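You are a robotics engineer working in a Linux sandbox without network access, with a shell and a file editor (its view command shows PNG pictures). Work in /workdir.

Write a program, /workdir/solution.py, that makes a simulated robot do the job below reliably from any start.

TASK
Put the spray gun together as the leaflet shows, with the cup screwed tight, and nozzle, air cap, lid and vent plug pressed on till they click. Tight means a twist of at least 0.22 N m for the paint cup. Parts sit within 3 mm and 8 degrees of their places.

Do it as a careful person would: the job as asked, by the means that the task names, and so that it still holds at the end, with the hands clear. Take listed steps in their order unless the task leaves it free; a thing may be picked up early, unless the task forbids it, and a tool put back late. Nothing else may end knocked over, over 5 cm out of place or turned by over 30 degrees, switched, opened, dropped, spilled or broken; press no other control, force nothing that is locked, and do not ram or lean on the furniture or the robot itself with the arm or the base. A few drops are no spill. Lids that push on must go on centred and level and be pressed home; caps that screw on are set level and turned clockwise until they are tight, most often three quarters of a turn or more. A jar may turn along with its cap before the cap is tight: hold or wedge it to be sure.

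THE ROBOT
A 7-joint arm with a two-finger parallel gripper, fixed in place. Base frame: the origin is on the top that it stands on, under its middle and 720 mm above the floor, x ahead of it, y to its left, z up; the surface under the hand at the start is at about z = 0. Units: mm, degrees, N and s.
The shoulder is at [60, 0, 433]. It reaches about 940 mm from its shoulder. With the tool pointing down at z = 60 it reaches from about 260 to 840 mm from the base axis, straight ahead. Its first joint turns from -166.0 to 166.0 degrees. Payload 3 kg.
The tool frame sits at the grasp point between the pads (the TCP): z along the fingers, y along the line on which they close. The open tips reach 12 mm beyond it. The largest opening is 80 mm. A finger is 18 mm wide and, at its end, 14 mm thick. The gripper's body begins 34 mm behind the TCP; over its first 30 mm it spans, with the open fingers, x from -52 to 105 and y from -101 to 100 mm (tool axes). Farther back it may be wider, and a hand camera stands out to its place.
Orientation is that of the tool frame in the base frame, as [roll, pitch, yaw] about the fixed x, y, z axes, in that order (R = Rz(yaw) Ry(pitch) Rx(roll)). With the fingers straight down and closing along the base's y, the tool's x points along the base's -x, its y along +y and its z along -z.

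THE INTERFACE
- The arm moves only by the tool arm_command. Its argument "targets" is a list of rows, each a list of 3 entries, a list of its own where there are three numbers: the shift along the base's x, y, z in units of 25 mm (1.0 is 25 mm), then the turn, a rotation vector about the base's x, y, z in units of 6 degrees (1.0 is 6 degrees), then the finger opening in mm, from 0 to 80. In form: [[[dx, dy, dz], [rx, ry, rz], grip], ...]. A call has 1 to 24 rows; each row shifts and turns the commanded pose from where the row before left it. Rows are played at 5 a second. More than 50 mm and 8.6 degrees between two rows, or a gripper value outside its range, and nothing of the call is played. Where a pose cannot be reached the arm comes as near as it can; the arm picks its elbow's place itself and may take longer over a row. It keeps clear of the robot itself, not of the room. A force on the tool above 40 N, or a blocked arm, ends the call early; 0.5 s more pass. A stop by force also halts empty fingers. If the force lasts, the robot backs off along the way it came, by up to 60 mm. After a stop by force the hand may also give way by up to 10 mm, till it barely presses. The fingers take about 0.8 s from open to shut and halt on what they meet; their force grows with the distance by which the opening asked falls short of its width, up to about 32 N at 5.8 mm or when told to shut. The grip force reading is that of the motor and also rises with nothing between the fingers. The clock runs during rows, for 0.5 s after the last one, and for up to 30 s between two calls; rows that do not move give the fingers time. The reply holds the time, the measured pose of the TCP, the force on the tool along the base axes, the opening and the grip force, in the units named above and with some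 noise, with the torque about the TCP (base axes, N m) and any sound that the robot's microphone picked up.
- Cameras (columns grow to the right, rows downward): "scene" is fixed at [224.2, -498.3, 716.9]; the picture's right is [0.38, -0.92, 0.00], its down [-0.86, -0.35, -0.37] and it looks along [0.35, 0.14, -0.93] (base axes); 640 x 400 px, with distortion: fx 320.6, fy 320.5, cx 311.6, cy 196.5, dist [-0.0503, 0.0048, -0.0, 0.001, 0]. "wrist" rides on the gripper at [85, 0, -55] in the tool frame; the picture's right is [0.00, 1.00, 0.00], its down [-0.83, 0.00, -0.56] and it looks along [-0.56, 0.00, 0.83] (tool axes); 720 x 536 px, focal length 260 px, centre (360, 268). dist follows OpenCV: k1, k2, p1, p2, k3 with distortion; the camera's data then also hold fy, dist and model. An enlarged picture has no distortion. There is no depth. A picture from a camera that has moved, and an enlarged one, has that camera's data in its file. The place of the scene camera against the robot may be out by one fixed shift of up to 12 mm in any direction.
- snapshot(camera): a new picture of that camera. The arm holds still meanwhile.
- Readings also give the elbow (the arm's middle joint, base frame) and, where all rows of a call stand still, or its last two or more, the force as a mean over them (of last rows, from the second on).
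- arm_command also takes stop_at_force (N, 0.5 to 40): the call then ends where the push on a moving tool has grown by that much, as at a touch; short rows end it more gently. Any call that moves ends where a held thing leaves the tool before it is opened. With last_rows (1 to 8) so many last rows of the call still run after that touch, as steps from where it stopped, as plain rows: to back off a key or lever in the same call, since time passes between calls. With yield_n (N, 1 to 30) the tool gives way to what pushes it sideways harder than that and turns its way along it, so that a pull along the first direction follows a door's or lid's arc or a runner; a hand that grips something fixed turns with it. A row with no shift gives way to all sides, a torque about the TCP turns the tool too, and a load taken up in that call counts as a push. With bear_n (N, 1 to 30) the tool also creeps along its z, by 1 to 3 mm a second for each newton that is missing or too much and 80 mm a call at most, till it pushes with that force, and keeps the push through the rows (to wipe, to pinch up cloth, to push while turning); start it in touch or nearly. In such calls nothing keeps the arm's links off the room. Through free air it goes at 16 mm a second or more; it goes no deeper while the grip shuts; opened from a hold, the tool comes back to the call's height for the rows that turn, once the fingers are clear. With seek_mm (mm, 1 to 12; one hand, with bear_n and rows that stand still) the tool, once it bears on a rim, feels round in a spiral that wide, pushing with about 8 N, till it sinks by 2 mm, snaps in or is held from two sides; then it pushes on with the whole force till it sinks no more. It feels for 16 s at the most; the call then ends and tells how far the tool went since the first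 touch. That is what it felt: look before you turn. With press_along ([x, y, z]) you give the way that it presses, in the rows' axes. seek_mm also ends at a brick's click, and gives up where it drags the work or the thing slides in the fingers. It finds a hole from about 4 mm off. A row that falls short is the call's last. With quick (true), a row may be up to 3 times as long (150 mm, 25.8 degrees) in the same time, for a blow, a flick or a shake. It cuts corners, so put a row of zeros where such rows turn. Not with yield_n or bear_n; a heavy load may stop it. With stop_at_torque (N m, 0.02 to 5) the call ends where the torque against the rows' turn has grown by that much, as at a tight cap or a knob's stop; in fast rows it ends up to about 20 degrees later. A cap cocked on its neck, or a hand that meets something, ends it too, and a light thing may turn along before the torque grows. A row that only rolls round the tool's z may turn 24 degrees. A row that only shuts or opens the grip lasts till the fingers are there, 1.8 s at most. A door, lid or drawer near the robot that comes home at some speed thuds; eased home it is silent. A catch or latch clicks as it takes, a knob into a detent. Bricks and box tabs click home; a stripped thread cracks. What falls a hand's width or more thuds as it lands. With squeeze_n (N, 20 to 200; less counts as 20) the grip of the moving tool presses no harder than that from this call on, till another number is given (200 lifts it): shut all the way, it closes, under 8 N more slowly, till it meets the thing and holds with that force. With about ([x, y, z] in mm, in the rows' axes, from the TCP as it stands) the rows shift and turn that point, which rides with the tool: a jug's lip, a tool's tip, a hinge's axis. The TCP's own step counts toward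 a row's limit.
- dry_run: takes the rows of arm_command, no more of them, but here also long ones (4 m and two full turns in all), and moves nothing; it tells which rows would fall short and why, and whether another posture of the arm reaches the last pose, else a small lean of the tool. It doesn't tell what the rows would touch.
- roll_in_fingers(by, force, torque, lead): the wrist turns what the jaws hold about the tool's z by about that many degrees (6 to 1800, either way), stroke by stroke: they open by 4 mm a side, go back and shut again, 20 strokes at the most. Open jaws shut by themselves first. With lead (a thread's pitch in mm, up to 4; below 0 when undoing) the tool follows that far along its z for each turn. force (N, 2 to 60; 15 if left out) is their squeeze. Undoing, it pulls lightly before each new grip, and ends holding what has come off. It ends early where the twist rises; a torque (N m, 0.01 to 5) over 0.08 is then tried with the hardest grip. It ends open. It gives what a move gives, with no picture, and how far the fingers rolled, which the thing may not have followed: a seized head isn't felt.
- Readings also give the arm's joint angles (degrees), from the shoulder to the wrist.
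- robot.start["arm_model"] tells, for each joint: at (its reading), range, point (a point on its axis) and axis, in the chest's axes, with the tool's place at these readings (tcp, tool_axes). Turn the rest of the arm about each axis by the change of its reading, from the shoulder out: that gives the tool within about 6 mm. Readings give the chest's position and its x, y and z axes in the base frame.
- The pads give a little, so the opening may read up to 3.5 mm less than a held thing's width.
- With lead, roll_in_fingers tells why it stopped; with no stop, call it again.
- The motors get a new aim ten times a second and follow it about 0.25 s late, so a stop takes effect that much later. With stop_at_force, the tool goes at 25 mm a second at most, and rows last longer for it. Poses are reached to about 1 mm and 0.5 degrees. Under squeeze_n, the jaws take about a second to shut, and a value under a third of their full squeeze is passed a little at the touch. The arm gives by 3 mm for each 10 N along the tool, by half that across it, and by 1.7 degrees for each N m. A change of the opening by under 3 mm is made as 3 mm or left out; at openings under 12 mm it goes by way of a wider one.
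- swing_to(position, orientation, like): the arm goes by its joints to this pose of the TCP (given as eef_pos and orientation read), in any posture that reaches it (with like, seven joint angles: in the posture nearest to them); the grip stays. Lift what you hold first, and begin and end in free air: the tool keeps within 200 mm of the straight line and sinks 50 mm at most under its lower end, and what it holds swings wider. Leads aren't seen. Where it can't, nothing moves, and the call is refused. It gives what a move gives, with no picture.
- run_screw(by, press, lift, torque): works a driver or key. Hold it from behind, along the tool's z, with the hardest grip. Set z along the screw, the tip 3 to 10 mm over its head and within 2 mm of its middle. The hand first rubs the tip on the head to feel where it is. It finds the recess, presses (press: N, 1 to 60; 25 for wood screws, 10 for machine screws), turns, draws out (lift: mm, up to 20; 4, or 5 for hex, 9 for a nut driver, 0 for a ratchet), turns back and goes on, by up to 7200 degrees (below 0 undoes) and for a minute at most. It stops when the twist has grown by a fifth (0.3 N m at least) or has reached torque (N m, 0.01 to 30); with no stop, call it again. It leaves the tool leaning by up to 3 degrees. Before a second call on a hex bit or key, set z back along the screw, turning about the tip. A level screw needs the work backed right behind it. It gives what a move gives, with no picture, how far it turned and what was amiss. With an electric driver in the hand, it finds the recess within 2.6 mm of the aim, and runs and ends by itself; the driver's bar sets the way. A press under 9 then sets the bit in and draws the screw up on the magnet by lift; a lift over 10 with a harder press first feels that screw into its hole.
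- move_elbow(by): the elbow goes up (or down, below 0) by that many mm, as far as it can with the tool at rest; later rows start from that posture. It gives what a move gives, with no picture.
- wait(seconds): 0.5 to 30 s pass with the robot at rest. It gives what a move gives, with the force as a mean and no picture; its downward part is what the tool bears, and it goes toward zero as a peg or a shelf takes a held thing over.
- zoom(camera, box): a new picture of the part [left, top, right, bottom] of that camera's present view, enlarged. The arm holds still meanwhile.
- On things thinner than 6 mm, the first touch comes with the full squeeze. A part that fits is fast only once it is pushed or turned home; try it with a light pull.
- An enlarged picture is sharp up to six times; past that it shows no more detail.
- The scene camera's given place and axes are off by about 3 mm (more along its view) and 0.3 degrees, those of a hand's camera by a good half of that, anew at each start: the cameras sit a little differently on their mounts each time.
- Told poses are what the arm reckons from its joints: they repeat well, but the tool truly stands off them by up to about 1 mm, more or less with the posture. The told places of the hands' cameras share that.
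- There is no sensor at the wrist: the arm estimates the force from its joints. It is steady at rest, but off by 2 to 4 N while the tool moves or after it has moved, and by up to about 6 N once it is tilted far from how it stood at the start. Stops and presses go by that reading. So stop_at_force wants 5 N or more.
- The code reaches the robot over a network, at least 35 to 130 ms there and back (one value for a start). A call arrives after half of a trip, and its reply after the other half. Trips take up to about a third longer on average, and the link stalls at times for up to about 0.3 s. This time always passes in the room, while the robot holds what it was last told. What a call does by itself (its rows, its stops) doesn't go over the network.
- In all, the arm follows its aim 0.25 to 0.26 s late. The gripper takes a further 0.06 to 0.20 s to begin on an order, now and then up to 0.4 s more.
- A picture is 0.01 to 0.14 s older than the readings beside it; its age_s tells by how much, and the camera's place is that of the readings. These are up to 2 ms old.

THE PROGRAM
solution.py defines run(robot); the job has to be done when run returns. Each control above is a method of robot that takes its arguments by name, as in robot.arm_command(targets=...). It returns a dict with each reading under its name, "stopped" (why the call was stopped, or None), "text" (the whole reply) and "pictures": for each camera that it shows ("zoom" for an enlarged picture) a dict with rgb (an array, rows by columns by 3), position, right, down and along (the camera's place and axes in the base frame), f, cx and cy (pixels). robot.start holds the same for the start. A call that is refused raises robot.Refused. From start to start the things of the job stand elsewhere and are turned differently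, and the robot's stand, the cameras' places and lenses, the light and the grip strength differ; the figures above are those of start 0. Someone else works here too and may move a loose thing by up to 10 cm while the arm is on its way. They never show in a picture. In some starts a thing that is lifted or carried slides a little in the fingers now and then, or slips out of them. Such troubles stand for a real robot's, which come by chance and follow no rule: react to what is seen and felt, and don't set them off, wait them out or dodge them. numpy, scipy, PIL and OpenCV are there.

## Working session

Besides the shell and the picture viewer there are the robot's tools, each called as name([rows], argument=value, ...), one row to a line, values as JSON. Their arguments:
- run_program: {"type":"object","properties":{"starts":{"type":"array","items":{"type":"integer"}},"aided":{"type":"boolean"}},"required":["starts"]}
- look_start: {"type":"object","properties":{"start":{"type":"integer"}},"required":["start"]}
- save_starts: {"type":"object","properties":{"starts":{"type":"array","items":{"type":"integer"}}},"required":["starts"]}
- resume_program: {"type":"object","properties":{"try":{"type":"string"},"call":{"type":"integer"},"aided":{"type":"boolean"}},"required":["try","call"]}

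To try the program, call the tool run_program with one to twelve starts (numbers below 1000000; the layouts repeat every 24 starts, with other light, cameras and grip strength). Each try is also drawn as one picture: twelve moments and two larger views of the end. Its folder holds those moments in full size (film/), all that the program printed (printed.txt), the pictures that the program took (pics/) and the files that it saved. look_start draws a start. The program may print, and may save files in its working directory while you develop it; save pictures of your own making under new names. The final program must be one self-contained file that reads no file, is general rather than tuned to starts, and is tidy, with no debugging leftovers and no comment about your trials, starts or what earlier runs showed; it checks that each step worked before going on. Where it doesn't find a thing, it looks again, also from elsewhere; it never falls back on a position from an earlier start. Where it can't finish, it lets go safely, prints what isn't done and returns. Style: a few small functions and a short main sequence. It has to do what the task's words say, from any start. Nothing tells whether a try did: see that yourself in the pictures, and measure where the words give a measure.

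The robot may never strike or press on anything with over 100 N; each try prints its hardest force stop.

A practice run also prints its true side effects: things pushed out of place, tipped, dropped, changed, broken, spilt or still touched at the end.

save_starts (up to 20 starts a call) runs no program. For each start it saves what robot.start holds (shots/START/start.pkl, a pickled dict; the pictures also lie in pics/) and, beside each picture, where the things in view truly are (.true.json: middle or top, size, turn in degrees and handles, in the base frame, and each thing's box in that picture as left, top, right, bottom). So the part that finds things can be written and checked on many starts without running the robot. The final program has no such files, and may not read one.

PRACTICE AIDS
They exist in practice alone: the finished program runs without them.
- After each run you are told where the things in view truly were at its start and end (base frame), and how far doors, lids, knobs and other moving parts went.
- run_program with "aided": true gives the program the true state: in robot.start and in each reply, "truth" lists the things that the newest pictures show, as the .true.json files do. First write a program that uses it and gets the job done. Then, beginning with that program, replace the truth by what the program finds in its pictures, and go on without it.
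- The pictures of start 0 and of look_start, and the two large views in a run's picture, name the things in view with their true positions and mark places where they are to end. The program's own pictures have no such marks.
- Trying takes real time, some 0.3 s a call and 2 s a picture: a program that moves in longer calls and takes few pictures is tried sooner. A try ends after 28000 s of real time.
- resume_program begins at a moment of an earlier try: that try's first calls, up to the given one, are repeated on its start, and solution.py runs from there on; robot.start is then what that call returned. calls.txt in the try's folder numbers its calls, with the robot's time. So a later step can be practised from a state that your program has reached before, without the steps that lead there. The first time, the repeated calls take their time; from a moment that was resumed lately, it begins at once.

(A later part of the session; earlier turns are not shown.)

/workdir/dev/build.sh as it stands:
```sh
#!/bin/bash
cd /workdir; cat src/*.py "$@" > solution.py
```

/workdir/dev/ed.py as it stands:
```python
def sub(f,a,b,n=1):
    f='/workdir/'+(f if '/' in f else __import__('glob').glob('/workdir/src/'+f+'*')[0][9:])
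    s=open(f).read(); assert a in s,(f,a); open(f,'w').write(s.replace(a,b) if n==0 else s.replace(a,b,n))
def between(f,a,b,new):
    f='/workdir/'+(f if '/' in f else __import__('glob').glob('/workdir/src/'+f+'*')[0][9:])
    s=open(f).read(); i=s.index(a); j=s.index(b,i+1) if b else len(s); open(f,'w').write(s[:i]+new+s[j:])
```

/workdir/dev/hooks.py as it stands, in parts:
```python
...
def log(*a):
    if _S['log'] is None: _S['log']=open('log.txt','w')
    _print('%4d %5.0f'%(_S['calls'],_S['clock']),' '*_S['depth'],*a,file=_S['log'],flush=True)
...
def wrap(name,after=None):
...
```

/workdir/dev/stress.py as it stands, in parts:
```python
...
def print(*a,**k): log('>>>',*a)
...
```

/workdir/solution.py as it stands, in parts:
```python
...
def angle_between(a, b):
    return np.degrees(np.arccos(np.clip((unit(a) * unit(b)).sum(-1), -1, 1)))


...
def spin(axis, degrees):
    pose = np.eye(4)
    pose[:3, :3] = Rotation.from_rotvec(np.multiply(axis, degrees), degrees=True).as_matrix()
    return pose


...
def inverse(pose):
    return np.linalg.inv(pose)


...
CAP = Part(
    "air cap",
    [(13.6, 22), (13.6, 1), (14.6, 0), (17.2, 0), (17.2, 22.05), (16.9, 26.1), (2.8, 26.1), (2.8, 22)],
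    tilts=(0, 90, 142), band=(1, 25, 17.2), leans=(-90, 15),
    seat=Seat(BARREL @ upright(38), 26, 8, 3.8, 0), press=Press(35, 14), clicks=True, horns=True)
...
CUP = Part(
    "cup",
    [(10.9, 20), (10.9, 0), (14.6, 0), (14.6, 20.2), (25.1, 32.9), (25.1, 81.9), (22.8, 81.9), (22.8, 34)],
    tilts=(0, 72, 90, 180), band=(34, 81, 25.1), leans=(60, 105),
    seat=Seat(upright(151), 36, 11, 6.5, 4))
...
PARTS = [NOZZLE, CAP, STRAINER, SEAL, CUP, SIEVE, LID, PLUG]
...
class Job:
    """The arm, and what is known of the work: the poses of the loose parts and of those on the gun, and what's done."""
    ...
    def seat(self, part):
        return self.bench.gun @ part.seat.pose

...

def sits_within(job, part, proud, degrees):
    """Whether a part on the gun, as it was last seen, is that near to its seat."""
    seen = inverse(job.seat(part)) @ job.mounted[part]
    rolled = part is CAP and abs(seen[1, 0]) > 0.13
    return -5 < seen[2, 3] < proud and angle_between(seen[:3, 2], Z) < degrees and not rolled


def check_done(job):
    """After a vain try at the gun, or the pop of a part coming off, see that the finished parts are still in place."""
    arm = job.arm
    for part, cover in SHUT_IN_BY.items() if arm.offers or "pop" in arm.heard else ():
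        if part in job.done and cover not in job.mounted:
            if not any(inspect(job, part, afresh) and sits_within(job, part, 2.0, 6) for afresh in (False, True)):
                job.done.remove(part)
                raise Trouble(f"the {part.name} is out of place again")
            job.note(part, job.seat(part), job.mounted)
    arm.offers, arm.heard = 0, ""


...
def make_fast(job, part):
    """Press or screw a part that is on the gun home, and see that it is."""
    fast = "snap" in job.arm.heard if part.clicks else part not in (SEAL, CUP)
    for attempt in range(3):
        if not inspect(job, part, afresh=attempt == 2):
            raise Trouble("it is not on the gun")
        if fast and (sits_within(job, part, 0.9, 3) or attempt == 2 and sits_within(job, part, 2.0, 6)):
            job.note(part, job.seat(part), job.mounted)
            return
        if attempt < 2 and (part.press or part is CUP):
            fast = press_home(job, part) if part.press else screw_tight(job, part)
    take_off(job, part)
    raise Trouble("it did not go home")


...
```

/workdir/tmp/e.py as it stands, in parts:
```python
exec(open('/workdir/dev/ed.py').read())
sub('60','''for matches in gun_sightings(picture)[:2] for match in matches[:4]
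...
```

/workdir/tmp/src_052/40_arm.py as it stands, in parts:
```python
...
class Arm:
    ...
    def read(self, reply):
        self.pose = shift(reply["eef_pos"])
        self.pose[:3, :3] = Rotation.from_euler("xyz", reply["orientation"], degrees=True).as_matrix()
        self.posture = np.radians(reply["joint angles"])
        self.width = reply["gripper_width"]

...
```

```bash
cd /workdir; cat src/65_handling.py
```

```text
# ---------------------------------------------------------------- taking parts and laying them down

def tilts_for_laying(part, pose):
    """The tilts at which to lay a part down: as it lies or, if that is upside down, best turned to a better rest."""
    same = min(part.tilts, key=lambda tilt: abs(tilt - angle_between(pose[:3, 2], Z)))
    turned = [same - 90, same - 75, same - 55] if same > 120 else []
    return sorted(turned, key=lambda tilt: min(abs(tilt - rest) for rest in part.tilts if rest < 120)) + [same]


def choose_taking(job, part, bearable):
    """Plans for taking a loose part, and a goal to lay it at first if going straight on costs more than is bearable."""
    pose = job.loose[part]
    direct = plan_taking(job.arm, part, pose, seat_goal(part, job.seat(part)))
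    if direct and direct[0].cost < bearable:
        return direct, None
    for tilt in tilts_for_laying(part, pose):
        goal = table_goal(job.room, job.bench, part, tilt, pose[:3, 3])
        moves = plan_taking(job.arm, part, pose, goal, loose=True)
        if moves and (not direct or moves[0].cost < direct[0].cost - 3):
            return moves, goal
    if not direct:
        raise NoWay("there is no way to take it")
    return direct, None


def hover(arm, plans):
    """Bring the open hand over a part, by the first plan that the arm can get to."""
    arm.grip(80)
    for plan in plans[:4]:
        try:
            arm.travel(hovering(plan.tool), plan.posture)
            return plan
        except NoWay as trouble:
            problem = trouble
    raise problem


def carried_along(part, before, after):
    """The shift and turn on the table that take a part from one pose to the other."""
    start, end = part.middle(before), part.middle(after)
    turn = np.degrees(np.arctan2(np.cross(before[:3, 2], after[:3, 2])[2], before[:2, 2] @ after[:2, 2]))
    turn = turn if abs(before[2, 2]) < 0.97 else 0.0
    return shift([end[0], end[1], start[2]]) @ spin(Z, turn) @ shift(-start)


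def shut_on(job, part, held):
    """Shut the fingers on a part, which then has that pose in the tool's frame."""
    arm = job.arm
    arm.grip(0)
    arm.rest()
    arm.part, arm.held, arm.offers = part, held, 0
    job.forget(part)


def close_on(job, part, plan):
    """Go down on a part from above it, shut the fingers and lift it."""
    arm, tool = job.arm, plan.tool
    arm.grip(plan.opening)
    job.room.failed.append(tool)
    if not arm.can_follow([backed(tool, 24), tool, shift(LIFT * Z) @ tool, hovering(tool)]):
        raise Trouble("the arm cannot get down to it")
    arm.move(backed(tool, 24), stop_at_force=12)
    arm.move(backed(tool, 5), step=5, stop_at_force=8)
    arm.settle(backed(tool, 5))
    arm.line(backed(arm.aim, -5), step=1.7, stop_at_force=7)
    if norm(arm.pose[:3, 3] - tool[:3, 3]) > 3:
        raise Trouble("the fingers met something")
    shut_on(job, part, shift([1, 0, 1] * local(arm.pose, tool[:3, 3])) @ plan.held)
    job.room.failed.pop()
    arm.move(shift(LIFT * Z) @ tool, step=5)
    arm.move(hovering(tool), step=15)


def take(job, part, bearable):
    """Take a loose part; gives the goal at which to lay it down first, if any."""
    plans, goal = choose_taking(job, part, bearable)
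    for _ in range(4):
        pose = job.loose[part]
        plan = hover(job.arm, plans)
        if not look_before_taking(job, part):
            if not look_again(job, part):
                raise Trouble("it is no longer where it was")
            hover(job.arm, [plan])
        seen = job.loose[part]
        change = carried_along(part, pose, seen)
        tool, expected = change @ plan.tool, change @ pose
        way = [backed(tool, back) for back in (0, 8, 20)]
        fingers, body = least_gaps(job.room, np.array([way]), part, plan.opening, part.width)
        still = norm(part.middle(seen) - part.middle(pose)) < 6 and angle_between(seen[:3, 2], pose[:3, 2]) < 8
        rolled = part is CAP and norm(np.cross(seen[:3, 0], expected[:3, 0])) > 0.1
        if still and not rolled and fingers > 0.2 and body > 1.5:
            close_on(job, part, plan._replace(tool=tool))
            return goal
        plans, goal = choose_taking(job, part, bearable)
    raise Trouble("it does not hold still")


def let_go(job, known):
    """Open the fingers, note where the part is left, and take the hand away."""
    arm, part = job.arm, job.arm.part
    job.note(part, arm.pose @ arm.held, known)
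    arm.part = None
    arm.grip(min(80, arm.width + 9))
    arm.move(backed(arm.pose, BACK_OFF), step=11)
    arm.grip(80)


def ways_to_lay(job, goal):
    """Options (cost, poses) for laying down the part in the hand: at the goal, else at any tilt, else from higher."""
    arm, part = job.arm, job.arm.part
    rolls = [spin(Z, roll) for roll in range(0, 180, 15 if part is CAP else 180)]
    goals = [goal] if goal else []
    goals += [table_goal(job.room, job.bench, part, tilt, arm.pose[:3, 3])
              for tilt in sorted(part.tilts, key=lambda tilt: abs(tilt - angle_between(part.seat.pose[:3, 2], Z)))]
    for drop in (0, 4, 10, 25):
        for goal in goals:
            poses = np.concatenate([shift(drop * Z) @ goal.poses @ roll for roll in rolls])
            options = ways_to_set(job.room, part, goal._replace(poses=poses), arm.held)
            if arm.choose(options, effort=1):
                return options
    raise Trouble("there is no way to lay it down")


def lay_down(job, goal=None):
    """Lay the part in the hand gently on an open spot of the table."""
    arm, options = job.arm, ways_to_lay(job, goal)
    tool = options[arm.carry_to_best(options)][1][2]
    arm.move(shift(6 * Z) @ tool, step=5, stop_at_force=10)
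    arm.line(shift(-1.5 * Z) @ tool, step=1.5, stop_at_force=6)
    let_go(job, job.loose)


def can_go_on(job, part):
    """Whether the fingers hold the part across its band, in a way that lets it go on the gun."""
    arm = job.arm
    lean = np.degrees(np.arctan2(-arm.held[0, 2], -arm.held[2, 2]))
    across = abs(arm.width - part.width + 0.7) <= 3 and abs(arm.held[1, 2]) <= 0.12
    if not across or lean > part.leans[1] + 9 or arm.offers > 1:
        return False
    options = ways_to_set(job.room, part, seat_goal(part, job.seat(part)), arm.held, least=-2)
    return bool(arm.choose(options, effort=1))


def set_leaflet_back(job, points):
    """The leaflet is known only roughly; the points of a part that lies against it show that it stands no nearer."""
    blocks = job.room.things["leaflet"]
    inside = -gap_to(blocks, points[None], np.zeros(len(points)))[0]
    if 2 < inside < 11:
        back = shift((inside - 2) * job.bench.gun[:3, 1])
        job.room.things["leaflet"] = [block._replace(pose=back @ block.pose) for block in blocks]


def look_again(job, part):
    """Look closely for a loose part where it should be; tells whether it is there."""
    seen = look_closely(job, part, job.loose[part])
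    job.forget(part)
    if seen:
        job.note(part, seen.pose, job.loose)
        set_leaflet_back(job, carry(seen.pose, part.skin))
    return bool(seen)


def find_stray(job, part):
    """Find a part that is not where it was, and look again at its neighbours, which it may have knocked aside."""
    survey(job, [part])
    if part not in job.loose:
        raise Trouble("it was not found")
    middle = part.middle(job.loose[part])
    for other, there in list(job.loose.items()):
        if other is not part and norm(other.middle(there) - middle) < 80 and not look_again(job, other):
            survey(job, [other])


def push_clear(job, part):
    """Push a part that cannot be taken where it lies to a more open spot."""
    arm, pose = job.arm, job.loose[part]
    pushes = plan_pushing(arm, part, pose)
    if not pushes:
        raise NoWay("there is no way to take it or to push it")
    arm.grip(pushes[0][1])
    options = [(cost, poses) for cost, opening, poses in pushes if opening == arm.opening]
    _, start, _, end, _ = options[arm.go_to_best(options)][1]
    job.room.failed.append(start)
    arm.move(backed(start, 15), stop_at_force=10)
    arm.move(start, step=3, stop_at_force=7)
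    arm.line(end, step=4, stop_at_force=10)
    job.note(part, shift((arm.pose - start)[:3, 3] * [1, 1, 0]) @ pose, job.loose)
    arm.move(backed(arm.pose, BACK_OFF), step=11)
    if look_again(job, part) and norm(part.middle(job.loose[part]) - part.middle(pose)) > 4:
        job.room.failed.pop()


def fetch(job, part):
    """Get a part into the fingers so that it can go on the gun."""
    for attempt in range(5):
        goal = None
        if not job.arm.part:
            if part not in job.loose:
                find_stray(job, part)
            check_done(job)
            try:
                goal = take(job, part, bearable=8 + 4 * attempt)
            except NoWay:
                if part in job.loose and look_again(job, part):
                    push_clear(job, part)
                continue
        if look_in_hand(job) and not goal and "pop" not in job.arm.heard and can_go_on(job, part):
            return
        lay_down(job, goal)
        look_again(job, part)
    raise Trouble("it could not be taken the right way")
```

```bash
cd /workdir; cat dev/hooks.py; cat dev/an.py; ls runs | tail -15; grep -n "air cap" runs/054_start210/log.txt | cut -c1-200 | head -30
```

```text
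# ================= dev hooks (not in the final program)
import pickle,time,functools,sys
np.set_printoptions(precision=2,suppress=True,linewidth=200)
FULL={'nozzle':'fluid nozzle','air cap':'air cap','strainer':'paint strainer','seal':'cup seal','cup':'paint cup','sieve':'cup sieve','lid':'cup lid','vent plug':'vent plug'}
_S=dict(n=0,job=None,calls=0,fits=[],depth=0,truth={},clock=0,log=None)
_print=print
def log(*a):
    if _S['log'] is None: _S['log']=open('log.txt','w')
    _print('%4d %5.0f'%(_S['calls'],_S['clock']),' '*_S['depth'],*a,file=_S['log'],flush=True)
def print(*a,**k): log('>>>',*a); _print(*a,**k) if not str(a[0]).endswith('is on.') else None
def dif(a,b): return np.concatenate(difference(a,b))
def keep(name,p,**kw):
    d={k:v for k,v in p.__dict__.items() if k!='smooth'}; d['rgb']=cv2.imencode('.png',d['rgb'])[1]; d.update(kw); pickle.dump(d,open(name+'.pkl','wb'))
def show(name,p,items):
    im=(255*(p.rgb/255.)**0.8).astype(np.uint8).copy()
    for k,(shape,pose) in enumerate(items):
        P,T=shape.edges(local(pose,p.eye)); P=carry(pose,P); ok=~p.hidden(P)
        for (x,y) in p.project(P[ok]):
            if abs(x)<5000 and abs(y)<5000: cv2.circle(im,(int(x*16),int(y*16)),20,[(255,0,255),(0,255,0),(0,255,255)][k%3],-1,cv2.LINE_AA,4)
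    _S['n']+=1; n='v%03d_%s'%(_S['n'],name.replace(' ','')); cv2.imwrite(n+'.jpg',im[:,:,::-1])
    j=_S['job']; keep(n,p,items=[pose for _,pose in items],gun=j.bench.gun if j.bench else None,mounted={q.name:v for q,v in j.mounted.items()},loose={q.name:v for q,v in j.loose.items()},leaflet=j.room.things.get('leaflet') and [tuple(b) for b in j.room.things['leaflet']]); return n
_SKIP=('stops so far','mean force',"joints allow a turn about the tool's z of",'clock','eef_pos','orientation','ft_force','wrist_torque','gripper_width','grasp_force','joint angles','elbow','chest position','chest axes','truth')
def _call(self,control,_f=Arm.call,**kw):
    try: r=_f(self,control,**kw)
    except Trouble as e:
        log('REFUSED',np.degrees(self.posture),self.pose[:3,3],{k:np.array(v) for k,v in kw.items() if k!='targets'}); raise
    finally: _S['calls']+=1
    if control=='swing_to': log('   swing',np.array(kw['like']).round(),'got',(np.degrees(self.posture)-kw['like']).round())
    _S['clock']=r.get('clock',_S['clock'])
    for t in r.get('truth',[]) or []: _S['truth'][t['name']]=t
    extra=[l[:160] for l in r.get('text','').splitlines() if l.split(':')[0] not in _SKIP and not l.startswith('stopped')] if control not in('zoom','snapshot') else []
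    extra=[l for l in extra if l!='every row is in reach']
    opts={k:v for k,v in kw.items() if k not in('targets','press_along','position','like','orientation','box','camera')}
    if control!='arm_command' and control not in('zoom','snapshot','swing_to','dry_run') or extra or r.get('stopped') or 'bear_n' in kw:
        j=_S['job']; G=j.bench.gun if j and j.bench else BASE
        log('  .',control,opts,'at',local(G,self.pose[:3,3]),'F',np.array(r.get('ft_force',[0,0,0]))@G[:3,:3],'w',self.width,r.get('stopped') or '',extra)
    return r
Arm.call=_call
def _pic(self,points=None,_f=Arm.picture):
    _S['pic']=p=_f(self,points); return p
Arm.picture=_pic
def _init(self,robot,_f=Job.__init__): _f(self,robot); _S['job']=self
Job.__init__=_init
def _fit(shape,guess,*a,_f=fit,**k):
    r=_f(shape,guess,*a,**k); _S['fits'].append((shape,guess,*r)); return r
fit=_fit
def coloured(*a,_f=coloured):
    _S['col']=r=_f(*a); return r
def wrap(name,after=None):
    f=globals()[name]
    def g(*a,**k):
        t=time.process_time(); n=len(_S['fits']); j=_S['job']; held=j.arm.held; loose=dict(j.loose)
        if after is None: log(name,*[x.name for x in a if isinstance(x,Part)])
        _S['depth']+=1
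        try: r=f(*a,**k)
        finally: _S['depth']-=1
        if after: log(name,*after(r,a,_S['fits'][n:],dict(held=held,loose=loose)),'%.1fs'%(time.process_time()-t))
        return r
    globals()[name]=g
def _tr(part,pose):
    t=_S['truth'].get(FULL[part.name]); return ('err',part.middle(pose)-t['centre']) if t else ()
def _best(F): return max(F,key=lambda f:f[3])
def _gl(p): return local(_S['job'].bench.gun,p)
def _plans(r,a,F,o):
    pl=r[0][0]; return a[1].name,'MOVE' if r[1] else 'direct','c%.1f lean %.0f tilt %.0f open %.0f'%(pl.cost,np.degrees(np.arctan2(-pl.held[0,2],-pl.held[2,2])),angle_between(pl.tool[:3,2],-Z),pl.opening-a[1].width),'held',pl.held[:3,3],'at',_gl(a[1].middle(a[0].loose[a[1]])).round()
for n in 'push_clear take close_on lay_down put_on screw_tight get_clear survey'.split(): wrap(n)
wrap('calibrate_camera',lambda r,a,F,o:(['%.2f'%f[3] for f in F],dif(a[0].told_mount,a[0].mount)))
wrap('find_gun',lambda r,a,F,o:(r[:3,3],sorted(['%.2f'%f[3] for f in F])[::-1][:5],show('gun',_S['pic'],[(GUN,r)])))
wrap('measure_gun',lambda r,a,F,o:(dif(*F[-1][1:3]),'%.2f'%F[-1][3]))
wrap('find_leaflet',lambda r,a,F,o:('%.2f'%r.score,_gl(r.pose[:3,3]),a[0].table_colour,show('leaflet',a[0],[])))
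wrap('part_sightings',lambda r,a,F,o:(a[1].name,[('%.2f/%.2f'%(s.score,s.share),_gl(a[1].middle(s.pose)).round().tolist(),round(float(angle_between(s.pose[:3,2],Z)))) for s in r]))
wrap('identify',lambda r,a,F,o:(show('survey',a[1],[(p.shape,a[0].loose[p]) for p in a[2] if p in a[0].loose]),[p.name for p in a[2] if p not in a[0].loose]))
wrap('best_sighting',lambda r,a,F,o:(show('close'+a[1].name,a[2],[(a[1].shape,r.pose)]),))
wrap('choose_taking',_plans)
wrap('look_before_taking',lambda r,a,F,o:(r,dif(o['loose'][a[1]],a[0].loose[a[1]]),'%.2f %.2f'%(F[0][3],_best(F)[3]),*_tr(a[1],a[0].loose[a[1]]),show('pre'+a[1].name,_S['pic'],[(a[1].shape,a[0].loose[a[1]])])))
wrap('look_in_hand',lambda r,a,F,o:(r,dif(o['held'],a[0].arm.held),'%.2f'%F[0][3],'%.2f'%_best(F)[3] if len(F)>1 else '','w',a[0].arm.width,*_tr(a[0].arm.part,a[0].arm.pose@a[0].arm.held),show('hand'+a[0].arm.part.name,_S['pic'],[(a[0].arm.part.shape,a[0].arm.pose@a[0].arm.held)])))
wrap('look_at_seat',lambda r,a,F,o:(_gl(F[-1][2][:3,3]),'%.2f'%F[-1][3],show('seat'+a[1].name,r[1],[(F[-1][0],F[-1][2])]) if a[0].arm.part else ''))
wrap('look_on_gun',lambda r,a,F,o:(r if r is None else r[:3,3],'%.2f'%_best(F[1:])[3],'col %.2f'%_S['col'],'HELD' if a[0].arm.part else '','tilt %.1f'%(angle_between(r[:3,2],Z) if r is not None else -1),_gl(_S['truth'][FULL[a[1].name]]['centre'])-carry(a[1].seat.pose,Z*a[1].length/2) if _S['truth'] else '',show('on'+a[1].name,_S['pic'],[(_best(F[1:])[0],_best(F[1:])[2] if r is None else F[0][2]@a[1].seat.pose@r),(F[0][0],F[0][2])])))
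def _trace(self,poses,_f=Arm.trace,**k):
    if len(poses)>3 and self.part and not k and sys._getframe(1).f_code.co_name=='carry_to_best':
        e=self.room.postures_along([self.pose]+poses,self.balls(),self.posture[None])[1]; r=_f(self,poses,**k)
        log('carry',len(poses),'top %.0f'%max(p[2,3] for p in poses),np.degrees(self.posture).round(),'off',np.degrees(self.posture-e[0]).round() if len(e) else None); return r
    return _f(self,poses,**k)
Arm.trace=_trace
def _gtb(self,o,_f=Arm.go_to_best):
    if self.part: log('SWING with part')
    return _f(self,o)
Arm.go_to_best=_gtb
wrap('with_horns',lambda r,a,F,o:(None if r is None else ('by %.0f'%norm(difference(a[1],r)[1]),'level %.1f'%np.degrees(np.arcsin(r[2,0]))),))
wrap('feel_in',lambda r,a,F,o:(r,))
wrap('press_home',lambda r,a,F,o:(r,a[0].arm.heard))
# anomalies of ordinary runs: an.py RUNGLOB
import sys,glob,re
for pat in sys.argv[1:]:
  for d in sorted(glob.glob('/workdir/runs/'+pat+'*')):
    try: L=open(d+'/log.txt').read().splitlines()
    except: continue
    out=[]; cur=[]; presses=0
    for l in L:
        n=l.split()[0]
        if 'feel_in False' in l: cur.append('feelF@'+n)
        if 'press_home' in l:
            presses+=1
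            if presses>1 or 'False' in l: cur.append('press%d%s@%s'%(presses,'F' if 'False' in l else '',n))
        if 'look_in_hand False' in l: cur.append('handF@'+n)
        if 'look_before_taking False' in l: cur.append('preF@'+n)
        if 'look_on_gun None' in l: cur.append('onNone@'+n)
        if ' lay_down' in l: cur.append('lay')
        if ' push_clear' in l: cur.append('push')
        if 'passed its limit' in l and 'snap' not in l: cur.append('limit@'+n)
        if 'thud' in l: cur.append('thud')
        m=re.search(r'look_on_gun \[\s*(\S+)\s+(\S+)\s+(\S+)\s*\].*tilt (\S+)',l)
        if m and float(m.group(4))>8: cur.append('tilt%s@%s'%(m.group(4),n))
        m=re.search(r'>>> Trouble with the .*?: (.*)',l)
        if m: cur.append('!'+m.group(1)[:26]+'@'+n)
        m=re.search(r'>>> (The (.*) is on|Stopped)',l)
        if m:
            if cur: out.append('%s[%s]'%(m.group(2) or 'STOP',' '.join(cur)[:300]))
            cur=[]; presses=0
    print(d.split('/')[-1][9:],' '.join(out))
051_start207
051_start208
051_start209
054_start210
054_start211
054_start212
054_start213
054_start214
054_start215
054_start216
054_start217
054_start218
054_start219
054_start220
054_start221
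14:  24    28    part_sightings air cap [] 0.9s
25:  28    38   identify v004_survey ['air cap', 'sieve'] 6.6s
29:  31    42    part_sightings air cap [('0.79/0.89', [289.0, -21.0, 35.0], 90)] 1.0s
59: 110   113  take air cap
60: 110   113   choose_taking air cap direct c1.3 lean -90 tilt 0 open 12 held [-12.5   0.    3.2] at [289. -21.  35.] 6.4s
62: 113   124     part_sightings air cap [('0.79/0.85', [289.0, -21.0, 35.0], 90)] 0.3s
66: 113   124   close_on air cap
69: 137   142  put_on air cap
93: 191   197  >>> The air cap is on.
```

```bash
cd /workdir; cat > dev/caproll.py <<'E'
import sys,glob,re
for pat in sys.argv[1:]:
  for d in sorted(glob.glob('/workdir/runs/'+pat+'*')):
    try: L=open(d+'/log.txt').read().splitlines()
    except: continue
    lean=None; seq=[]; on=False
    for l in L:
        m=re.search(r'choose_taking air cap direct c\S+ lean (\S+) tilt (\S+) open \S+ held \[(.*?)\]',l)
        if m: lean=m.groups(); seq=[]
        if 'put_on air cap' in l: on=True; seq=[]
        if on:
            m=re.search(r"with_horns \('?by (\S+?)'?, '?level (\S+?)'?\)|with_horns by (\S+) level (\S+)",l)
            if m: seq.append(m.group(2) or m.group(4))
            if 'feel_in True' in l: seq.append('|')
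            if 'press_home' in l: seq.append('P')
        if 'air cap is on' in l:
            print(d.split('/')[-1],int(d.split('start')[-1])%24,lean and (lean[0],lean[1],' '.join(lean[2].split())),' '.join(seq)); on=False
E
python3 dev/caproll.py 045 047 049 050 054
```

```text
045_start159 15 ('-90', '0', '-12.5 -0. 3.2') -1.0 -1.0 | -0.0
045_start160 16 ('-90', '10', '-12.5 0. 3.2') -1.1 -1.0 | -1.0
045_start161 17 ('-90', '5', '-12.5 0. 3.2') -1.9 -3.0 | -1.0
045_start162 18 ('-90', '0', '-12.5 -0. 3.2') 1.8 1.0 | 2.0
045_start163 19 ('-90', '0', '-12.5 0. 3.2') -0.0 1.0 | 1.0
045_start164 20 ('-90', '1', '-12.5 0. 3.2') -0.2 -0.0 | 1.0
045_start165 21 ('-90', '3', '-12.5 0. 3.2') -1.1 0.0 | 1.0
045_start166 22 ('-90', '0', '-12.5 0. 3.2') -0.7 -1.0 | 1.0 P 2.0
045_start167 23 ('-90', '0', '-12.5 0. 3.2') -1.0 3.0 | 0.0 P -0.0
045_start168 0 ('-90', '10', '-12.5 -0. 3.2') -0.9 -0.0 | 0.0
045_start169 1 ('-90', '15', '-12.5 0. 7.2') -1.0 1.0 | -0.0
045_start170 2 ('-90', '0', '-12.5 0. 3.2') 0.8 -3.0 | -2.0
047_start171 3 ('-90', '0', '-12.5 0. 3.2') -0.0 0.0 | 0.0
047_start172 4 ('-90', '0', '-12.5 0. 3.2') 0.0 -0.0 | 2.0 P 2.0
047_start173 5 ('-90', '0', '-12.5 0. 3.2') -4.0 2.0 | 0.0 P 1.0
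047_start174 6 ('-98', '7', '-12.39 0. 1.57') 1.9 -3.0 | -2.0
047_start175 7 ('-90', '5', '-12.5 0. 3.2') 0.8 -1.0 | -3.0
047_start176 8 ('-90', '5', '-12.5 0. 3.2') -2.2 -1.0 | -3.0
047_start177 9 ('-90', '5', '-12.5 0. 3.2') 1.0 -1.0 | -2.0
047_start178 10 ('-90', '10', '-12.5 0. 3.2') -0.8 -2.0 | -3.0 P -4.0
047_start179 11 ('-90', '0', '-12.5 0. 3.2') -0.1 0.0 | -2.0 P -1.0
047_start180 12 ('-90', '0', '-12.5 -0. 3.2') -0.1 -0.0 | -0.0
047_start181 13 ('-98', '7', '-12.39 -0. 1.57') -1.9 -2.0 | -5.0 P -6.0
047_start182 14 ('-90', '0', '-12.5 -0. 3.2') 0.1 3.0 | -1.0 P -0.0
049_start183 15 ('-90', '0', '-12.5 0. 3.2') -1.2 0.0 | 1.0
049_start184 16 ('-90', '10', '-12.5 0. 3.2') 0.2 -2.0 | -2.0
049_start185 17 ('-90', '5', '-12.5 0. 3.2') 2.2 -0.0 | -2.0 P -1.0
049_start186 18 ('-90', '0', '-12.5 0. 3.2') 0.2 -2.0 | -0.0
049_start187 19 ('-90', '1', '-12.5 0. 3.2') 1.0 -2.0 | -1.0
049_start188 20 ('-90', '0', '-12.5 0. 3.2') -1.1 -1.0 | 1.0 P 3.0
049_start189 21 ('-90', '3', '-12.5 -0. 3.2') -2.0 1.0 | 3.0
049_start190 22 ('-90', '10', '-12.5 0. 3.2') -1.1 1.0 | -2.0
049_start191 23 ('-90', '0', '-12.5 -0. 3.2') -1.2 2.0 | -1.0
049_start192 0 ('-90', '10', '-12.5 0. 3.2') -1.2 -0.0 | -0.0
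049_start193 1 ('-98', '12', '-12.78 -0. 4.54') 3.0 2.0 | 1.0 P 1.0
049_start194 2 ('-90', '0', '-12.5 0. 3.2') 0.9 -3.0 | -1.0
050_start195 3 ('-90', '0', '-12.5 -0. 3.2') 0.1 1.6 | -0.0 P -1.0
050_start196 4 ('-90', '0', '-12.5 0. 3.2') 5.0 -3.0 | 0.0
050_start197 5 ('-90', '0', '-12.5 -0. 3.2') -0.8 -0.0 | 0.0
050_start198 6 ('-98', '7', '-12.39 0. 1.57') -1.4 -1.0 | 5.0 P 6.0
050_start199 7 ('-90', '5', '-12.5 0. 3.2') 0.2 -0.0 | -1.0
050_start200 8 ('-90', '0', '-12.5 0. 3.2') -0.9 -2.0 | -2.0
050_start201 9 ('-90', '5', '-12.5 -0. 3.2') 0.9 -3.0 | -3.0
050_start202 10 ('-90', '10', '-12.5 0. 3.2') 0.0 1.0 | -2.0 P -2.0
050_start203 11 ('-90', '0', '-12.5 0. 3.2') -2.0 1.0 | -0.0
050_start204 12 ('-90', '1', '-12.5 -0. 3.2') -1.6 3.0 | 0.0 P 4.0
050_start205 13 ('-98', '7', '-12.39 0. 1.57') 1.9 1.0 | -1.0
050_start206 14 ('-90', '0', '-12.5 -0. 3.2') 0.9 -1.0 | -2.0 P -3.0
054_start210 18 ('-90', '0', '-12.5 0. 3.2') 1.1 2.0 | 0.0 P -1.0
054_start211 19 ('-90', '1', '-12.5 0. 3.2') -0.8 -1.0 | -2.0
054_start212 20 ('-90', '0', '-12.5 0. 3.2') -1.2 -0.0 | 1.0
054_start213 21 ('-90', '3', '-12.5 0. 3.2') 0.1 2.0 | -1.0 P -3.0
054_start214 22 ('-90', '10', '-12.5 0. 3.2') 1.4 -0.0 | -0.0 P 0.0
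054_start215 23 ('-90', '1', '-12.5 0. 3.2') -1.1 1.0 | -0.0 P 1.0
054_start216 0 ('-90', '10', '-12.5 0. 3.2') -0.1 -1.0 | -3.0 P -2.0
054_start217 1 ('-90', '15', '-12.5 -0. 7.2') -0.9 -0.0 | -1.0 P -0.0
054_start218 2 ('-90', '10', '-12.5 -0. 3.2') -1.1 -1.0 | -1.0 P -1.0
054_start219 3 ('-90', '0', '-12.5 0. 3.2') -1.0 2.0 | -0.0 P 2.0
054_start220 4 ('-90', '0', '-12.5 0. 3.2') -2.1 2.0 | 1.0
054_start221 5 ('-90', '0', '-12.5 -0. 3.2') 0.9 -3.0 | -2.0
```

```bash
cd /workdir; cat dev/ed.py; cat dev/stress3.py | head -40; grep -l "take_off\|did not go home" runs/0[45]*/log.txt | head; grep -h "air cap.*did not go home" runs/0[345]*/log.txt | head
```

```text
def sub(f,a,b,n=1):
    f='/workdir/'+(f if '/' in f else __import__('glob').glob('/workdir/src/'+f+'*')[0][9:])
    s=open(f).read(); assert a in s,(f,a); open(f,'w').write(s.replace(a,b) if n==0 else s.replace(a,b,n))
def between(f,a,b,new):
    f='/workdir/'+(f if '/' in f else __import__('glob').glob('/workdir/src/'+f+'*')[0][9:])
    s=open(f).read(); i=s.index(a); j=s.index(b,i+1) if b else len(s); open(f,'w').write(s[:i]+new+s[j:])

# ================= dev: pops (pretended, or after really taking a part off again)
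_P=dict(rng=None,done=Counter())
def fit_on(job,part,tries,_f=fit_on):
    if _P['rng'] is None: _P['rng']=np.random.default_rng(int(abs(job.bench.gun[0,3])*1000))
    _f(job,part,tries)
    if part in(NOZZLE,STRAINER,SIEVE) and not _P['done'][part] and _P['rng'].random()<0.6:
        _P['done'][part]+=1; log('>>> REMOVE',part.name); take_off(job,part)
        if job.arm.part:
            look_in_hand(job); lay_down(job)
        job.note(part,job.seat(part),job.mounted); job.arm.offers=0; job.arm.heard=''; _P['pop']=True
def close_on(job,part,plan,_f=close_on):
    _f(job,part,plan)
    if _P.pop('pop',False) or _P['rng'].random()<0.15: job.arm.heard+='heard: pop'; log('>>> POP')
runs/041_start134/log.txt
runs/043_start144/log.txt
runs/045_start168/log.txt
```

```bash
cd /workdir; python3 - <<'E'
exec(open('/workdir/dev/ed.py').read())
between('60','def sits_within','def check_done','''def off_level(job, part, degrees):
    """Whether a part on the gun is the air cap, last seen with its horns off level by more than that."""
    return part is CAP and abs(90 - angle_between(job.mounted[part][:3, 0], Z)) > degrees


def sits_within(job, part, proud, degrees):
    """Whether a part on the gun, as it was last seen, is that near to its seat."""
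    seen = inverse(job.seat(part)) @ job.mounted[part]
    return -5 < seen[2, 3] < proud and angle_between(seen[:3, 2], Z) < degrees and not off_level(job, part, 7.5)


''')
sub('70',"        if attempt < 2 and (part.press or part is CUP):\n","        if attempt < 2 and (part.press or part is CUP) and not off_level(job, part, 5.5):\n")
E
cat > dev/stress5.py <<'E'

# ================= dev: air cap put on rolled, stop after the cap
_R=dict(n=0)
def seat_goal(part,seat,_f=seat_goal):
    g=_f(part,seat)
    if part is CAP and _R.pop('now',False):
        g=g._replace(poses=g.poses@spin(Z,_R['by'])); log('>>> ROLLED',_R['by'])
    return g
def put_on(job,part,_f=put_on):
    if part is CAP and not _R['n']:
        _R['n']=1; _R['now']=True; _R['by']=[11,-12][int(abs(job.bench.gun[0,3])*1000)%2]
    _f(job,part)
Job.left=lambda self:[p for p in PARTS[:2] if p not in self.done]
def survey(job,parts,_f=survey): _f(job,[p for p in parts if p in PARTS[:2]])
wrap('take_off')
E
dev/build.sh dev/hooks.py dev/stress5.py; python3 -c "import ast;ast.parse(open('solution.py').read())"
```

```text
(no output)
```

run_program(starts=[222,223,224,225])

```text
start 222: the program ran to its end; ended at 236 s after 236 calls; force stops 0; side effects: none; picture: runs/055_start222/film.png
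truly, at the start (base frame, mm): paint strainer middle [575.0, 101.0, 19.0], turned -13.0 degrees; cup seal middle [345.0, 115.0, 21.0], turned 50.0 degrees; cup sieve middle [517.0, 486.0, 16.0], turned 105.0 degrees; fluid nozzle middle [626.0, 453.0, 28.0], turned 135.0 degrees; air cap middle [680.0, 508.0, 35.0], turned -135.0 degrees; paint cup middle [383.0, 434.0, 24.0], turned -14.0 degrees; cup lid middle [620.0, 612.0, 18.0], turned -145.0 degrees; vent plug middle [342.0, 190.0, 8.0], turned 61.0 degrees
truly, at the end (base frame, mm): paint strainer middle [575.0, 101.0, 19.0], turned -13.0 degrees; cup seal middle [345.0, 115.0, 21.0], turned 50.0 degrees; cup sieve middle [517.0, 486.0, 16.0], turned 105.0 degrees; fluid nozzle middle [497.0, 353.0, 125.0], turned 68.0 degrees; air cap middle [500.0, 356.0, 125.0], turned 135.0 degrees; paint cup middle [383.0, 434.0, 24.0], turned -14.0 degrees; cup lid middle [620.0, 612.0, 18.0], turned -145.0 degrees; vent plug middle [342.0, 190.0, 8.0], turned 61.0 degrees
Trouble with the air cap: it did not go home.

start 223: the program ran to its end; ended at 261 s after 266 calls; force stops 0; side effects: none; picture: runs/055_start223/film.png
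truly, at the start (base frame, mm): paint strainer middle [406.0, 561.0, 19.0], turned 10.0 degrees; cup seal middle [243.0, 798.0, 25.0], turned -95.0 degrees; cup sieve middle [163.0, 563.0, 16.0], turned -102.0 degrees; fluid nozzle middle [278.0, 337.0, 28.0], turned 0.0 degrees; air cap middle [278.0, 260.0, 35.0], turned 90.0 degrees; paint cup middle [205.0, 452.0, 24.0], turned -161.0 degrees; cup lid middle [363.0, 151.0, 18.0], turned 158.0 degrees; vent plug middle [343.0, 708.0, 8.0], turned 172.0 degrees
truly, at the end (base frame, mm): paint strainer middle [406.0, 561.0, 19.0], turned 10.0 degrees; cup seal middle [243.0, 798.0, 25.0], turned -95.0 degrees; cup sieve middle [163.0, 563.0, 16.0], turned -102.0 degrees; fluid nozzle middle [298.0, 499.0, 125.0], turned 0.0 degrees; air cap middle [298.0, 494.0, 125.0], turned 180.0 degrees; paint cup middle [205.0, 452.0, 24.0], turned -161.0 degrees; cup lid middle [363.0, 151.0, 18.0], turned 158.0 degrees; vent plug middle [343.0, 708.0, 8.0], turned 172.0 degrees
Trouble with the air cap: it did not go home.

start 224: the program ran to its end; ended at 429 s after 356 calls; force stops 0; side effects: none; picture: runs/055_start224/film.png
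truly, at the start (base frame, mm): paint strainer middle [-1.0, 602.0, 19.0], turned -168.0 degrees; cup seal middle [-45.0, 299.0, 29.0], turned 45.0 degrees; cup sieve middle [221.0, 481.0, 16.0], turned 163.0 degrees; fluid nozzle middle [272.0, 665.0, 28.0], turned 135.0 degrees; air cap middle [326.0, 720.0, 35.0], turned -135.0 degrees; paint cup middle [-96.0, 489.0, 24.0], turned 79.0 degrees; cup lid middle [316.0, 530.0, 18.0], turned -73.0 degrees; vent plug middle [-166.0, 370.0, 8.0], turned -150.0 degrees
truly, at the end (base frame, mm): paint strainer middle [-1.0, 602.0, 19.0], turned -168.0 degrees; cup seal middle [-45.0, 299.0, 29.0], turned 45.0 degrees; cup sieve middle [216.0, 475.0, 16.0], turned 163.0 degrees; fluid nozzle middle [144.0, 565.0, 125.0], turned 120.0 degrees; air cap middle [146.0, 568.0, 125.0], turned -45.0 degrees; paint cup middle [-96.0, 489.0, 24.0], turned 79.0 degrees; cup lid middle [316.0, 530.0, 18.0], turned -73.0 degrees; vent plug middle [-166.0, 370.0, 8.0], turned -150.0 degrees
Trouble with the air cap: it is not in the fingers.

start 225: the program ran to its end; ended at 278 s after 309 calls; force stops 0; side effects: none; picture: runs/055_start225/film.png
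truly, at the start (base frame, mm): paint strainer middle [373.0, 461.0, 19.0], turned -107.0 degrees; cup seal middle [243.0, 775.0, 21.0], turned -80.0 degrees; cup sieve middle [297.0, 420.0, 16.0], turned -98.0 degrees; fluid nozzle middle [278.0, 337.0, 28.0], turned 0.0 degrees; air cap middle [278.0, 260.0, 35.0], turned 90.0 degrees; paint cup middle [410.0, 591.0, 24.0], turned 75.0 degrees; cup lid middle [134.0, 542.0, 18.0], turned 105.0 degrees; vent plug middle [283.0, 713.0, 8.0], turned -146.0 degrees
truly, at the end (base frame, mm): paint strainer middle [373.0, 461.0, 19.0], turned -107.0 degrees; cup seal middle [243.0, 775.0, 21.0], turned -80.0 degrees; cup sieve middle [297.0, 420.0, 16.0], turned -98.0 degrees; fluid nozzle middle [298.0, 499.0, 125.0], turned 28.0 degrees; air cap middle [298.0, 494.0, 125.0], turned 180.0 degrees; paint cup middle [410.0, 591.0, 24.0], turned 75.0 degrees; cup lid middle [134.0, 542.0, 18.0], turned 105.0 degrees; vent plug middle [283.0, 713.0, 8.0], turned -146.0 degrees
Trouble with the air cap: it did not go home.
```

```bash
cd /workdir; for s in 222 223 224 225; do echo == $s; sed -n '/ROLLED/,$p' runs/055_start$s/log.txt | grep -E "ROLLED|with_horns|look_on_gun|feel_in|press_home|take_off|>>>|heard|lay_down|look_in_hand|limit" | cut -c1-170 | head -40; done
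```

```text
== 222
 154   161   >>> ROLLED 11
 161   168    with_horns ('by 2', 'level 9.2') 0.2s
 161   168   look_in_hand True [ 0.06  0.1  -0.24 -1.99 -0.01 -0.22] 0.83 0.83 w 33.1 v022_handaircap 1.1s
 181   183     with_horns ('by 14', 'level 14.0') 0.2s
 181   183    look_on_gun [0.42 0.07 0.78] 0.83 col 0.29 HELD tilt 0.4  v025_onaircap 1.0s
 181   183   feel_in True 1.1s
 187   188   with_horns ('by 11', 'level 11.0') 0.2s
 187   188  look_on_gun [-0.29 -0.11  1.35] 0.85 col 0.25  tilt 1.6  v026_onaircap 0.6s
 189   190   with_horns ('by 12', 'level 12.0') 0.2s
 189   190  look_on_gun [-0.31 -0.11  1.35] 0.85 col 0.26  tilt 1.6  v027_onaircap 0.6s
 192   193   with_horns ('by 12', 'level 12.0') 0.2s
 192   193  look_on_gun [-0.09 -0.1   1.34] 0.87 col 0.27  tilt 1.6  v028_onaircap 0.6s
 192   193  take_off air cap
 200   206  >>> Trouble with the air cap: it did not go home.
 202   207   with_horns ('by 3', 'level 9.1') 0.2s
 202   207  look_in_hand True [ 0.07 -0.35 -1.18 -2.97  0.42 -0.39] 0.81 0.82 w 33.1 v029_handaircap 1.0s
 209   212    with_horns ('by 0', 'level -0.1') 0.2s
 209   212   look_in_hand True [ 0.18  0.06 -0.36 -0.01 -0.11  0.09] 0.83 0.83 w 33.1 v030_handaircap 1.0s
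 227   227      . arm_command {'stop_at_force': 15} at [ 49.92  -0.5  126.3 ] F [ 2.76  0.36 -0.6 ] w 33.1 stopped in row 8: the force on the tool changed by as much as w
 229   227     with_horns ('by 0', 'level -0.0') 0.2s
 229   227    look_on_gun [ 0.12  0.05 -0.43] 0.80 col 0.28 HELD tilt 0.4  v033_onaircap 1.1s
 229   227   feel_in True 1.2s
 235   233   with_horns ('by 2', 'level 2.0') 0.2s
 235   233  look_on_gun [-0.09  0.01 -0.34] 0.86 col 0.24  tilt 0.4  v034_onaircap 0.6s
 235   233  >>> The air cap is on.
== 223
 141   137   >>> ROLLED -12
 148   144    with_horns ('by 1', 'level -11.3') 0.2s
 148   144   look_in_hand True [ 0.3   0.1  -0.21  0.9  -0.06 -0.13] 0.85 0.86 w 33.4 v017_handaircap 1.0s
 166   160      . arm_command {'stop_at_force': 15} at [ 50.04   0.93 128.4 ] F [-1.9 -0.1  0.3] w 33.4 stopped in row 8: the force on the tool changed by as much as was 
 168   161     with_horns ('by 13', 'level -13.0') 0.2s
 168   161    look_on_gun [-0.11  0.08 -0.04] 0.83 col 0.18 HELD tilt 0.5  v020_onaircap 1.0s
 168   161   feel_in True 1.1s
 174   167   with_horns ('by 14', 'level -14.0') 0.2s
 174   167  look_on_gun [ 0.09 -0.01 -0.04] 0.83 col 0.23  tilt 0.6  v021_onaircap 0.6s
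 176   168   with_horns ('by 14', 'level -14.0') 0.2s
 176   168  look_on_gun [ 0.11 -0.02 -0.04] 0.83 col 0.23  tilt 0.6  v022_onaircap 0.6s
 179   172   with_horns ('by 13', 'level -13.0') 0.2s
 179   172  look_on_gun [ 0.2   0.01 -0.05] 0.83 col 0.28  tilt 0.5  v023_onaircap 0.6s
 179   172  take_off air cap
 187   185     . arm_command {'stop_at_force': 25} at [110.14   1.13 127.9 ] F [-1.5  0.4  0.1] w 33.4  ['heard: pop']
 187   185  >>> Trouble with the air cap: it did not go home.
 189   186   with_horns ('by 0', 'level -13.0') 0.2s
 189   186  look_in_hand True [ 0.18  0.12  0.44 -0.    0.35 -0.3 ] 0.84 0.85 w 33.4 v024_handaircap 1.0s
 189   186  lay_down
 203   202    with_horns None 0.2s
 205   203  look_on_gun None 0.00 col 0.00  tilt -1.0  v026_onnozzle 0.2s
 208   206  look_on_gun [ 0.06 -0.01  0.3 ] 0.70 col 0.65  tilt 0.9  v027_onnozzle 0.3s
 212   211    with_horns ('by 3', 'level 3.0') 0.2s
 232   227   with_horns ('by 6', 'level 6.1') 0.2s
 232   227  look_in_hand True [ 0.96  0.04 -0.63  6.   -0.13 -0.16] 0.86 0.87 w 33.4 v030_handaircap 1.2s
 239   234    with_horns ('by 0', 'level 0.1') 0.2s
 239   234   look_in_hand True [ 0.29 -0.05  0.05 -0.   -0.13 -0.01] 0.84 0.85 w 33.4 v031_handaircap 1.0s
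 257   250      . arm_command {'stop_at_force': 15} at [ 50.74   0.13 128.  ] F [-0.4 -0.2  1. ] w 33.4 stopped in row 8: the force on the tool changed by as much as was 
 259   251     with_horns ('by 1', 'level -1.0') 0.2s
 259   251    look_on_gun [-0.08  0.05 -0.04] 0.81 col 0.20 HELD tilt 0.4  v034_onaircap 1.1s
 259   251   feel_in True 1.2s
 265   257   with_horns ('by 4', 'level -4.0') 0.2s
 265   257  look_on_gun [-0.05  0.03 -0.06] 0.83 col 0.25  tilt 0.6  v035_onaircap 0.6s
 265   257  >>> The air cap is on.
== 224
 145   147   >>> ROLLED 11
 152   153    with_horns ('by 2', 'level 9.0') 0.2s
 152   153   look_in_hand True [ 0.3  -0.27 -0.09 -2.   -0.1   0.14] 0.82 0.82 w 33.3 v020_handaircap 1.1s
 164   158  >>> Trouble with the air cap: it is not in the fingers.
 171   165   with_horns None 0.2s
 171   165  look_on_gun None 0.37 col 0.00  tilt -1.0  v022_onaircap 1.1s
 174   170     with_horns None 0.2s
 174   170     with_horns None 0.2s
 174   170     with_horns None 0.2s
 177   174     with_horns None 0.2s
 177   174     with_horns None 0.2s
 177   174     with_horns None 0.2s
 180   178     with_horns None 0.2s
 180   178     with_horns None 0.2s
 180   178     with_horns None 0.2s
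 183   182     with_horns None 0.2s
 183   182     with_horns None 0.2s
 183   182     with_horns None 0.2s
 187   189      with_horns None 0.2s
 187   189      with_horns None 0.2s
 187   189      with_horns None 0.2s
 190   194  look_on_gun [-0.02  0.    0.05] 0.75 col 0.70  tilt 1.3  v028_onnozzle 0.3s
 193   205    with_horns None 0.2s
 193   205    with_horns None 0.2s
 193   205    with_horns None 0.2s
 207   233     with_horns None 0.2s
 207   233     with_horns None 0.2s
 207   233     with_horns None 0.2s
 210   243    with_horns None 0.2s
 210   243    with_horns None 0.2s
 210   243    with_horns None 0.2s
 224   276     with_horns None 0.2s
 224   276     with_horns None 0.2s
 224   276     with_horns None 0.2s
 227   287    with_horns None 0.2s
 227   287    with_horns None 0.2s
 243   315     with_horns None 0.2s
 243   315     with_horns None 0.2s
 249   327    with_horns ('by 87', 'level -86.9') 0.2s
 253   338    with_horns ('by 0', 'level -86.9') 0.2s
== 225
 136   129   >>> ROLLED -12
 143   135    with_horns ('by 2', 'level -10.0') 0.2s
 143   135   look_in_hand True [ 0.2   0.02 -0.07  2.   -0.16 -0.03] 0.83 0.85 w 33.2 v018_handaircap 1.0s
 163   148     with_horns ('by 10', 'level -10.0') 0.2s
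 163   148    look_on_gun [ 0.34 -0.18  7.16] 0.83 col 0.22 HELD tilt 0.4  v021_onaircap 1.1s
 163   148   feel_in False 1.2s
 169   153    with_horns ('by 2', 'level -10.3') 0.2s
 169   153   look_in_hand True [ 0.44  0.07  0.73  2.   -0.17 -0.01] 0.85 0.85 w 33.4 v022_handaircap 1.0s
 181   163     with_horns ('by 0', 'level -12.1') 0.2s
 181   163    look_on_gun [ 0.08 -2.25  8.7 ] 0.82 col 0.18 HELD tilt 0.1  v025_onaircap 1.0s
 181   163   feel_in False 1.1s
 187   167    with_horns ('by 0', 'level -12.1') 0.2s
 187   167   look_in_hand True [-0.07 -0.27  0.05 -0.   -0.17  0.03] 0.85 0.85 w 33.4 v026_handaircap 1.0s
 205   181      . arm_command {'stop_at_force': 15} at [ 48.88   1.42 128.4 ] F [ 1.1  0.2 -3.7] w 33.4 stopped in row 10: the force on the tool changed by as much as was
 207   182     with_horns ('by 12', 'level -12.0') 0.2s
 207   182    look_on_gun [ 0.07  0.02 -0.22] 0.82 col 0.20 HELD tilt 0.4  v029_onaircap 1.1s
 207   182   feel_in True 1.2s
 213   188   with_horns ('by 13', 'level -13.0') 0.2s
 213   188  look_on_gun [ 0.04  0.01 -0.04] 0.85 col 0.22  tilt 0.6  v030_onaircap 0.6s
 215   190   with_horns ('by 13', 'level -13.0') 0.2s
 215   190  look_on_gun [ 0.03  0.01 -0.05] 0.85 col 0.23  tilt 0.6  v031_onaircap 0.6s
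 218   193   with_horns ('by 12', 'level -12.0') 0.2s
 218   193  look_on_gun [ 0.2   0.01 -0.18] 0.84 col 0.24  tilt 0.6  v032_onaircap 0.6s
 218   193  take_off air cap
 226   206     . arm_command {'stop_at_force': 25} at [109.17  -0.15 127.2 ] F [-1.6 -0.8 -1. ] w 33.4  ['heard: pop']
 226   206  >>> Trouble with the air cap: it did not go home.
 228   207   with_horns ('by 1', 'level -12.9') 0.2s
 228   207  look_in_hand True [-0.08  0.31 -1.71 -1.    0.47 -0.16] 0.84 0.84 w 33.4 v033_handaircap 1.0s
 228   207  lay_down
 244   223  look_on_gun None 0.00 col 0.00  tilt -1.0  v035_onnozzle 0.2s
 247   227  look_on_gun [ 0.05 -0.02  0.19] 0.73 col 0.66  tilt 0.4  v036_onnozzle 0.3s
 251   231      with_horns None 0.2s
 251   231    with_horns ('by 3', 'level 3.0') 0.2s
 275   248   with_horns ('by 6', 'level 6.2') 0.2s
 275   248  look_in_hand True [ 0.3  -0.29 -0.67  6.    0.22  0.08] 0.86 0.86 w 33.4 v039_handaircap 1.1s
 282   254    with_horns ('by 1', 'level 1.2') 0.2s
 282   254   look_in_hand True [-0.09  0.04 -0.06  1.   -0.01 -0.11] 0.85 0.85 w 33.4 v040_handaircap 1.1s
 300   268      . arm_command {'stop_at_force': 15} at [ 49.97   0.52 128.3 ] F [ 1.1  0.2 -0.5] w 33.2 stopped in row 8: the force on the tool changed by as much as was 
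 302   269     with_horns ('by 0', 'level -0.0') 0.2s
 302   269    look_on_gun [ 0.4   0.   -0.26] 0.81 col 0.19 HELD tilt 0.3  v043_onaircap 1.0s
```

```bash
cd /workdir; dev/build.sh; cp -r src tmp/src_056; grep -n '.\{121,\}' solution.py; python3 -m pyflakes solution.py 2>&1 | head; python3 - <<'E'
import ast,re
s=open('/workdir/solution.py').read(); t=ast.parse(s)
names=set()
for n in ast.walk(t):
    if isinstance(n,(ast.FunctionDef,ast.ClassDef)): names.add(n.name)
    if isinstance(n,ast.Name) and isinstance(n.ctx,ast.Store) and n.id.isupper(): names.add(n.id)
    if isinstance(n,ast.alias): names.add(n.asname or n.name)
    if isinstance(n,ast.Attribute) and isinstance(n.ctx,ast.Store): names.add(n.attr)
print([n for n in names if len(re.findall(r'\b'+n+r'\b',s))<2])
print(sorted(((f.end_lineno-f.lineno+1,f.name) for f in ast.walk(t) if isinstance(f,ast.FunctionDef)),reverse=True)[:8])
print(re.findall(r'open\(|pickle|truth|import \w+',s))
E
wc -l solution.py
```

```text
python3.13: No module named pyflakes
[]
[(31, 'edge_evidence'), (29, 'ways_to_take'), (29, 'look_on_gun'), (29, 'fit'), (28, 'ways_to_push'), (26, 'feel_in'), (26, 'colour_matches'), (25, 'put_on')]
['import Counter', 'import suppress', 'import copy', 'import cached_property', 'import itemgetter', 'import cv2', 'import numpy', 'import block_diag', 'import Rotation']
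2292 solution.py
```

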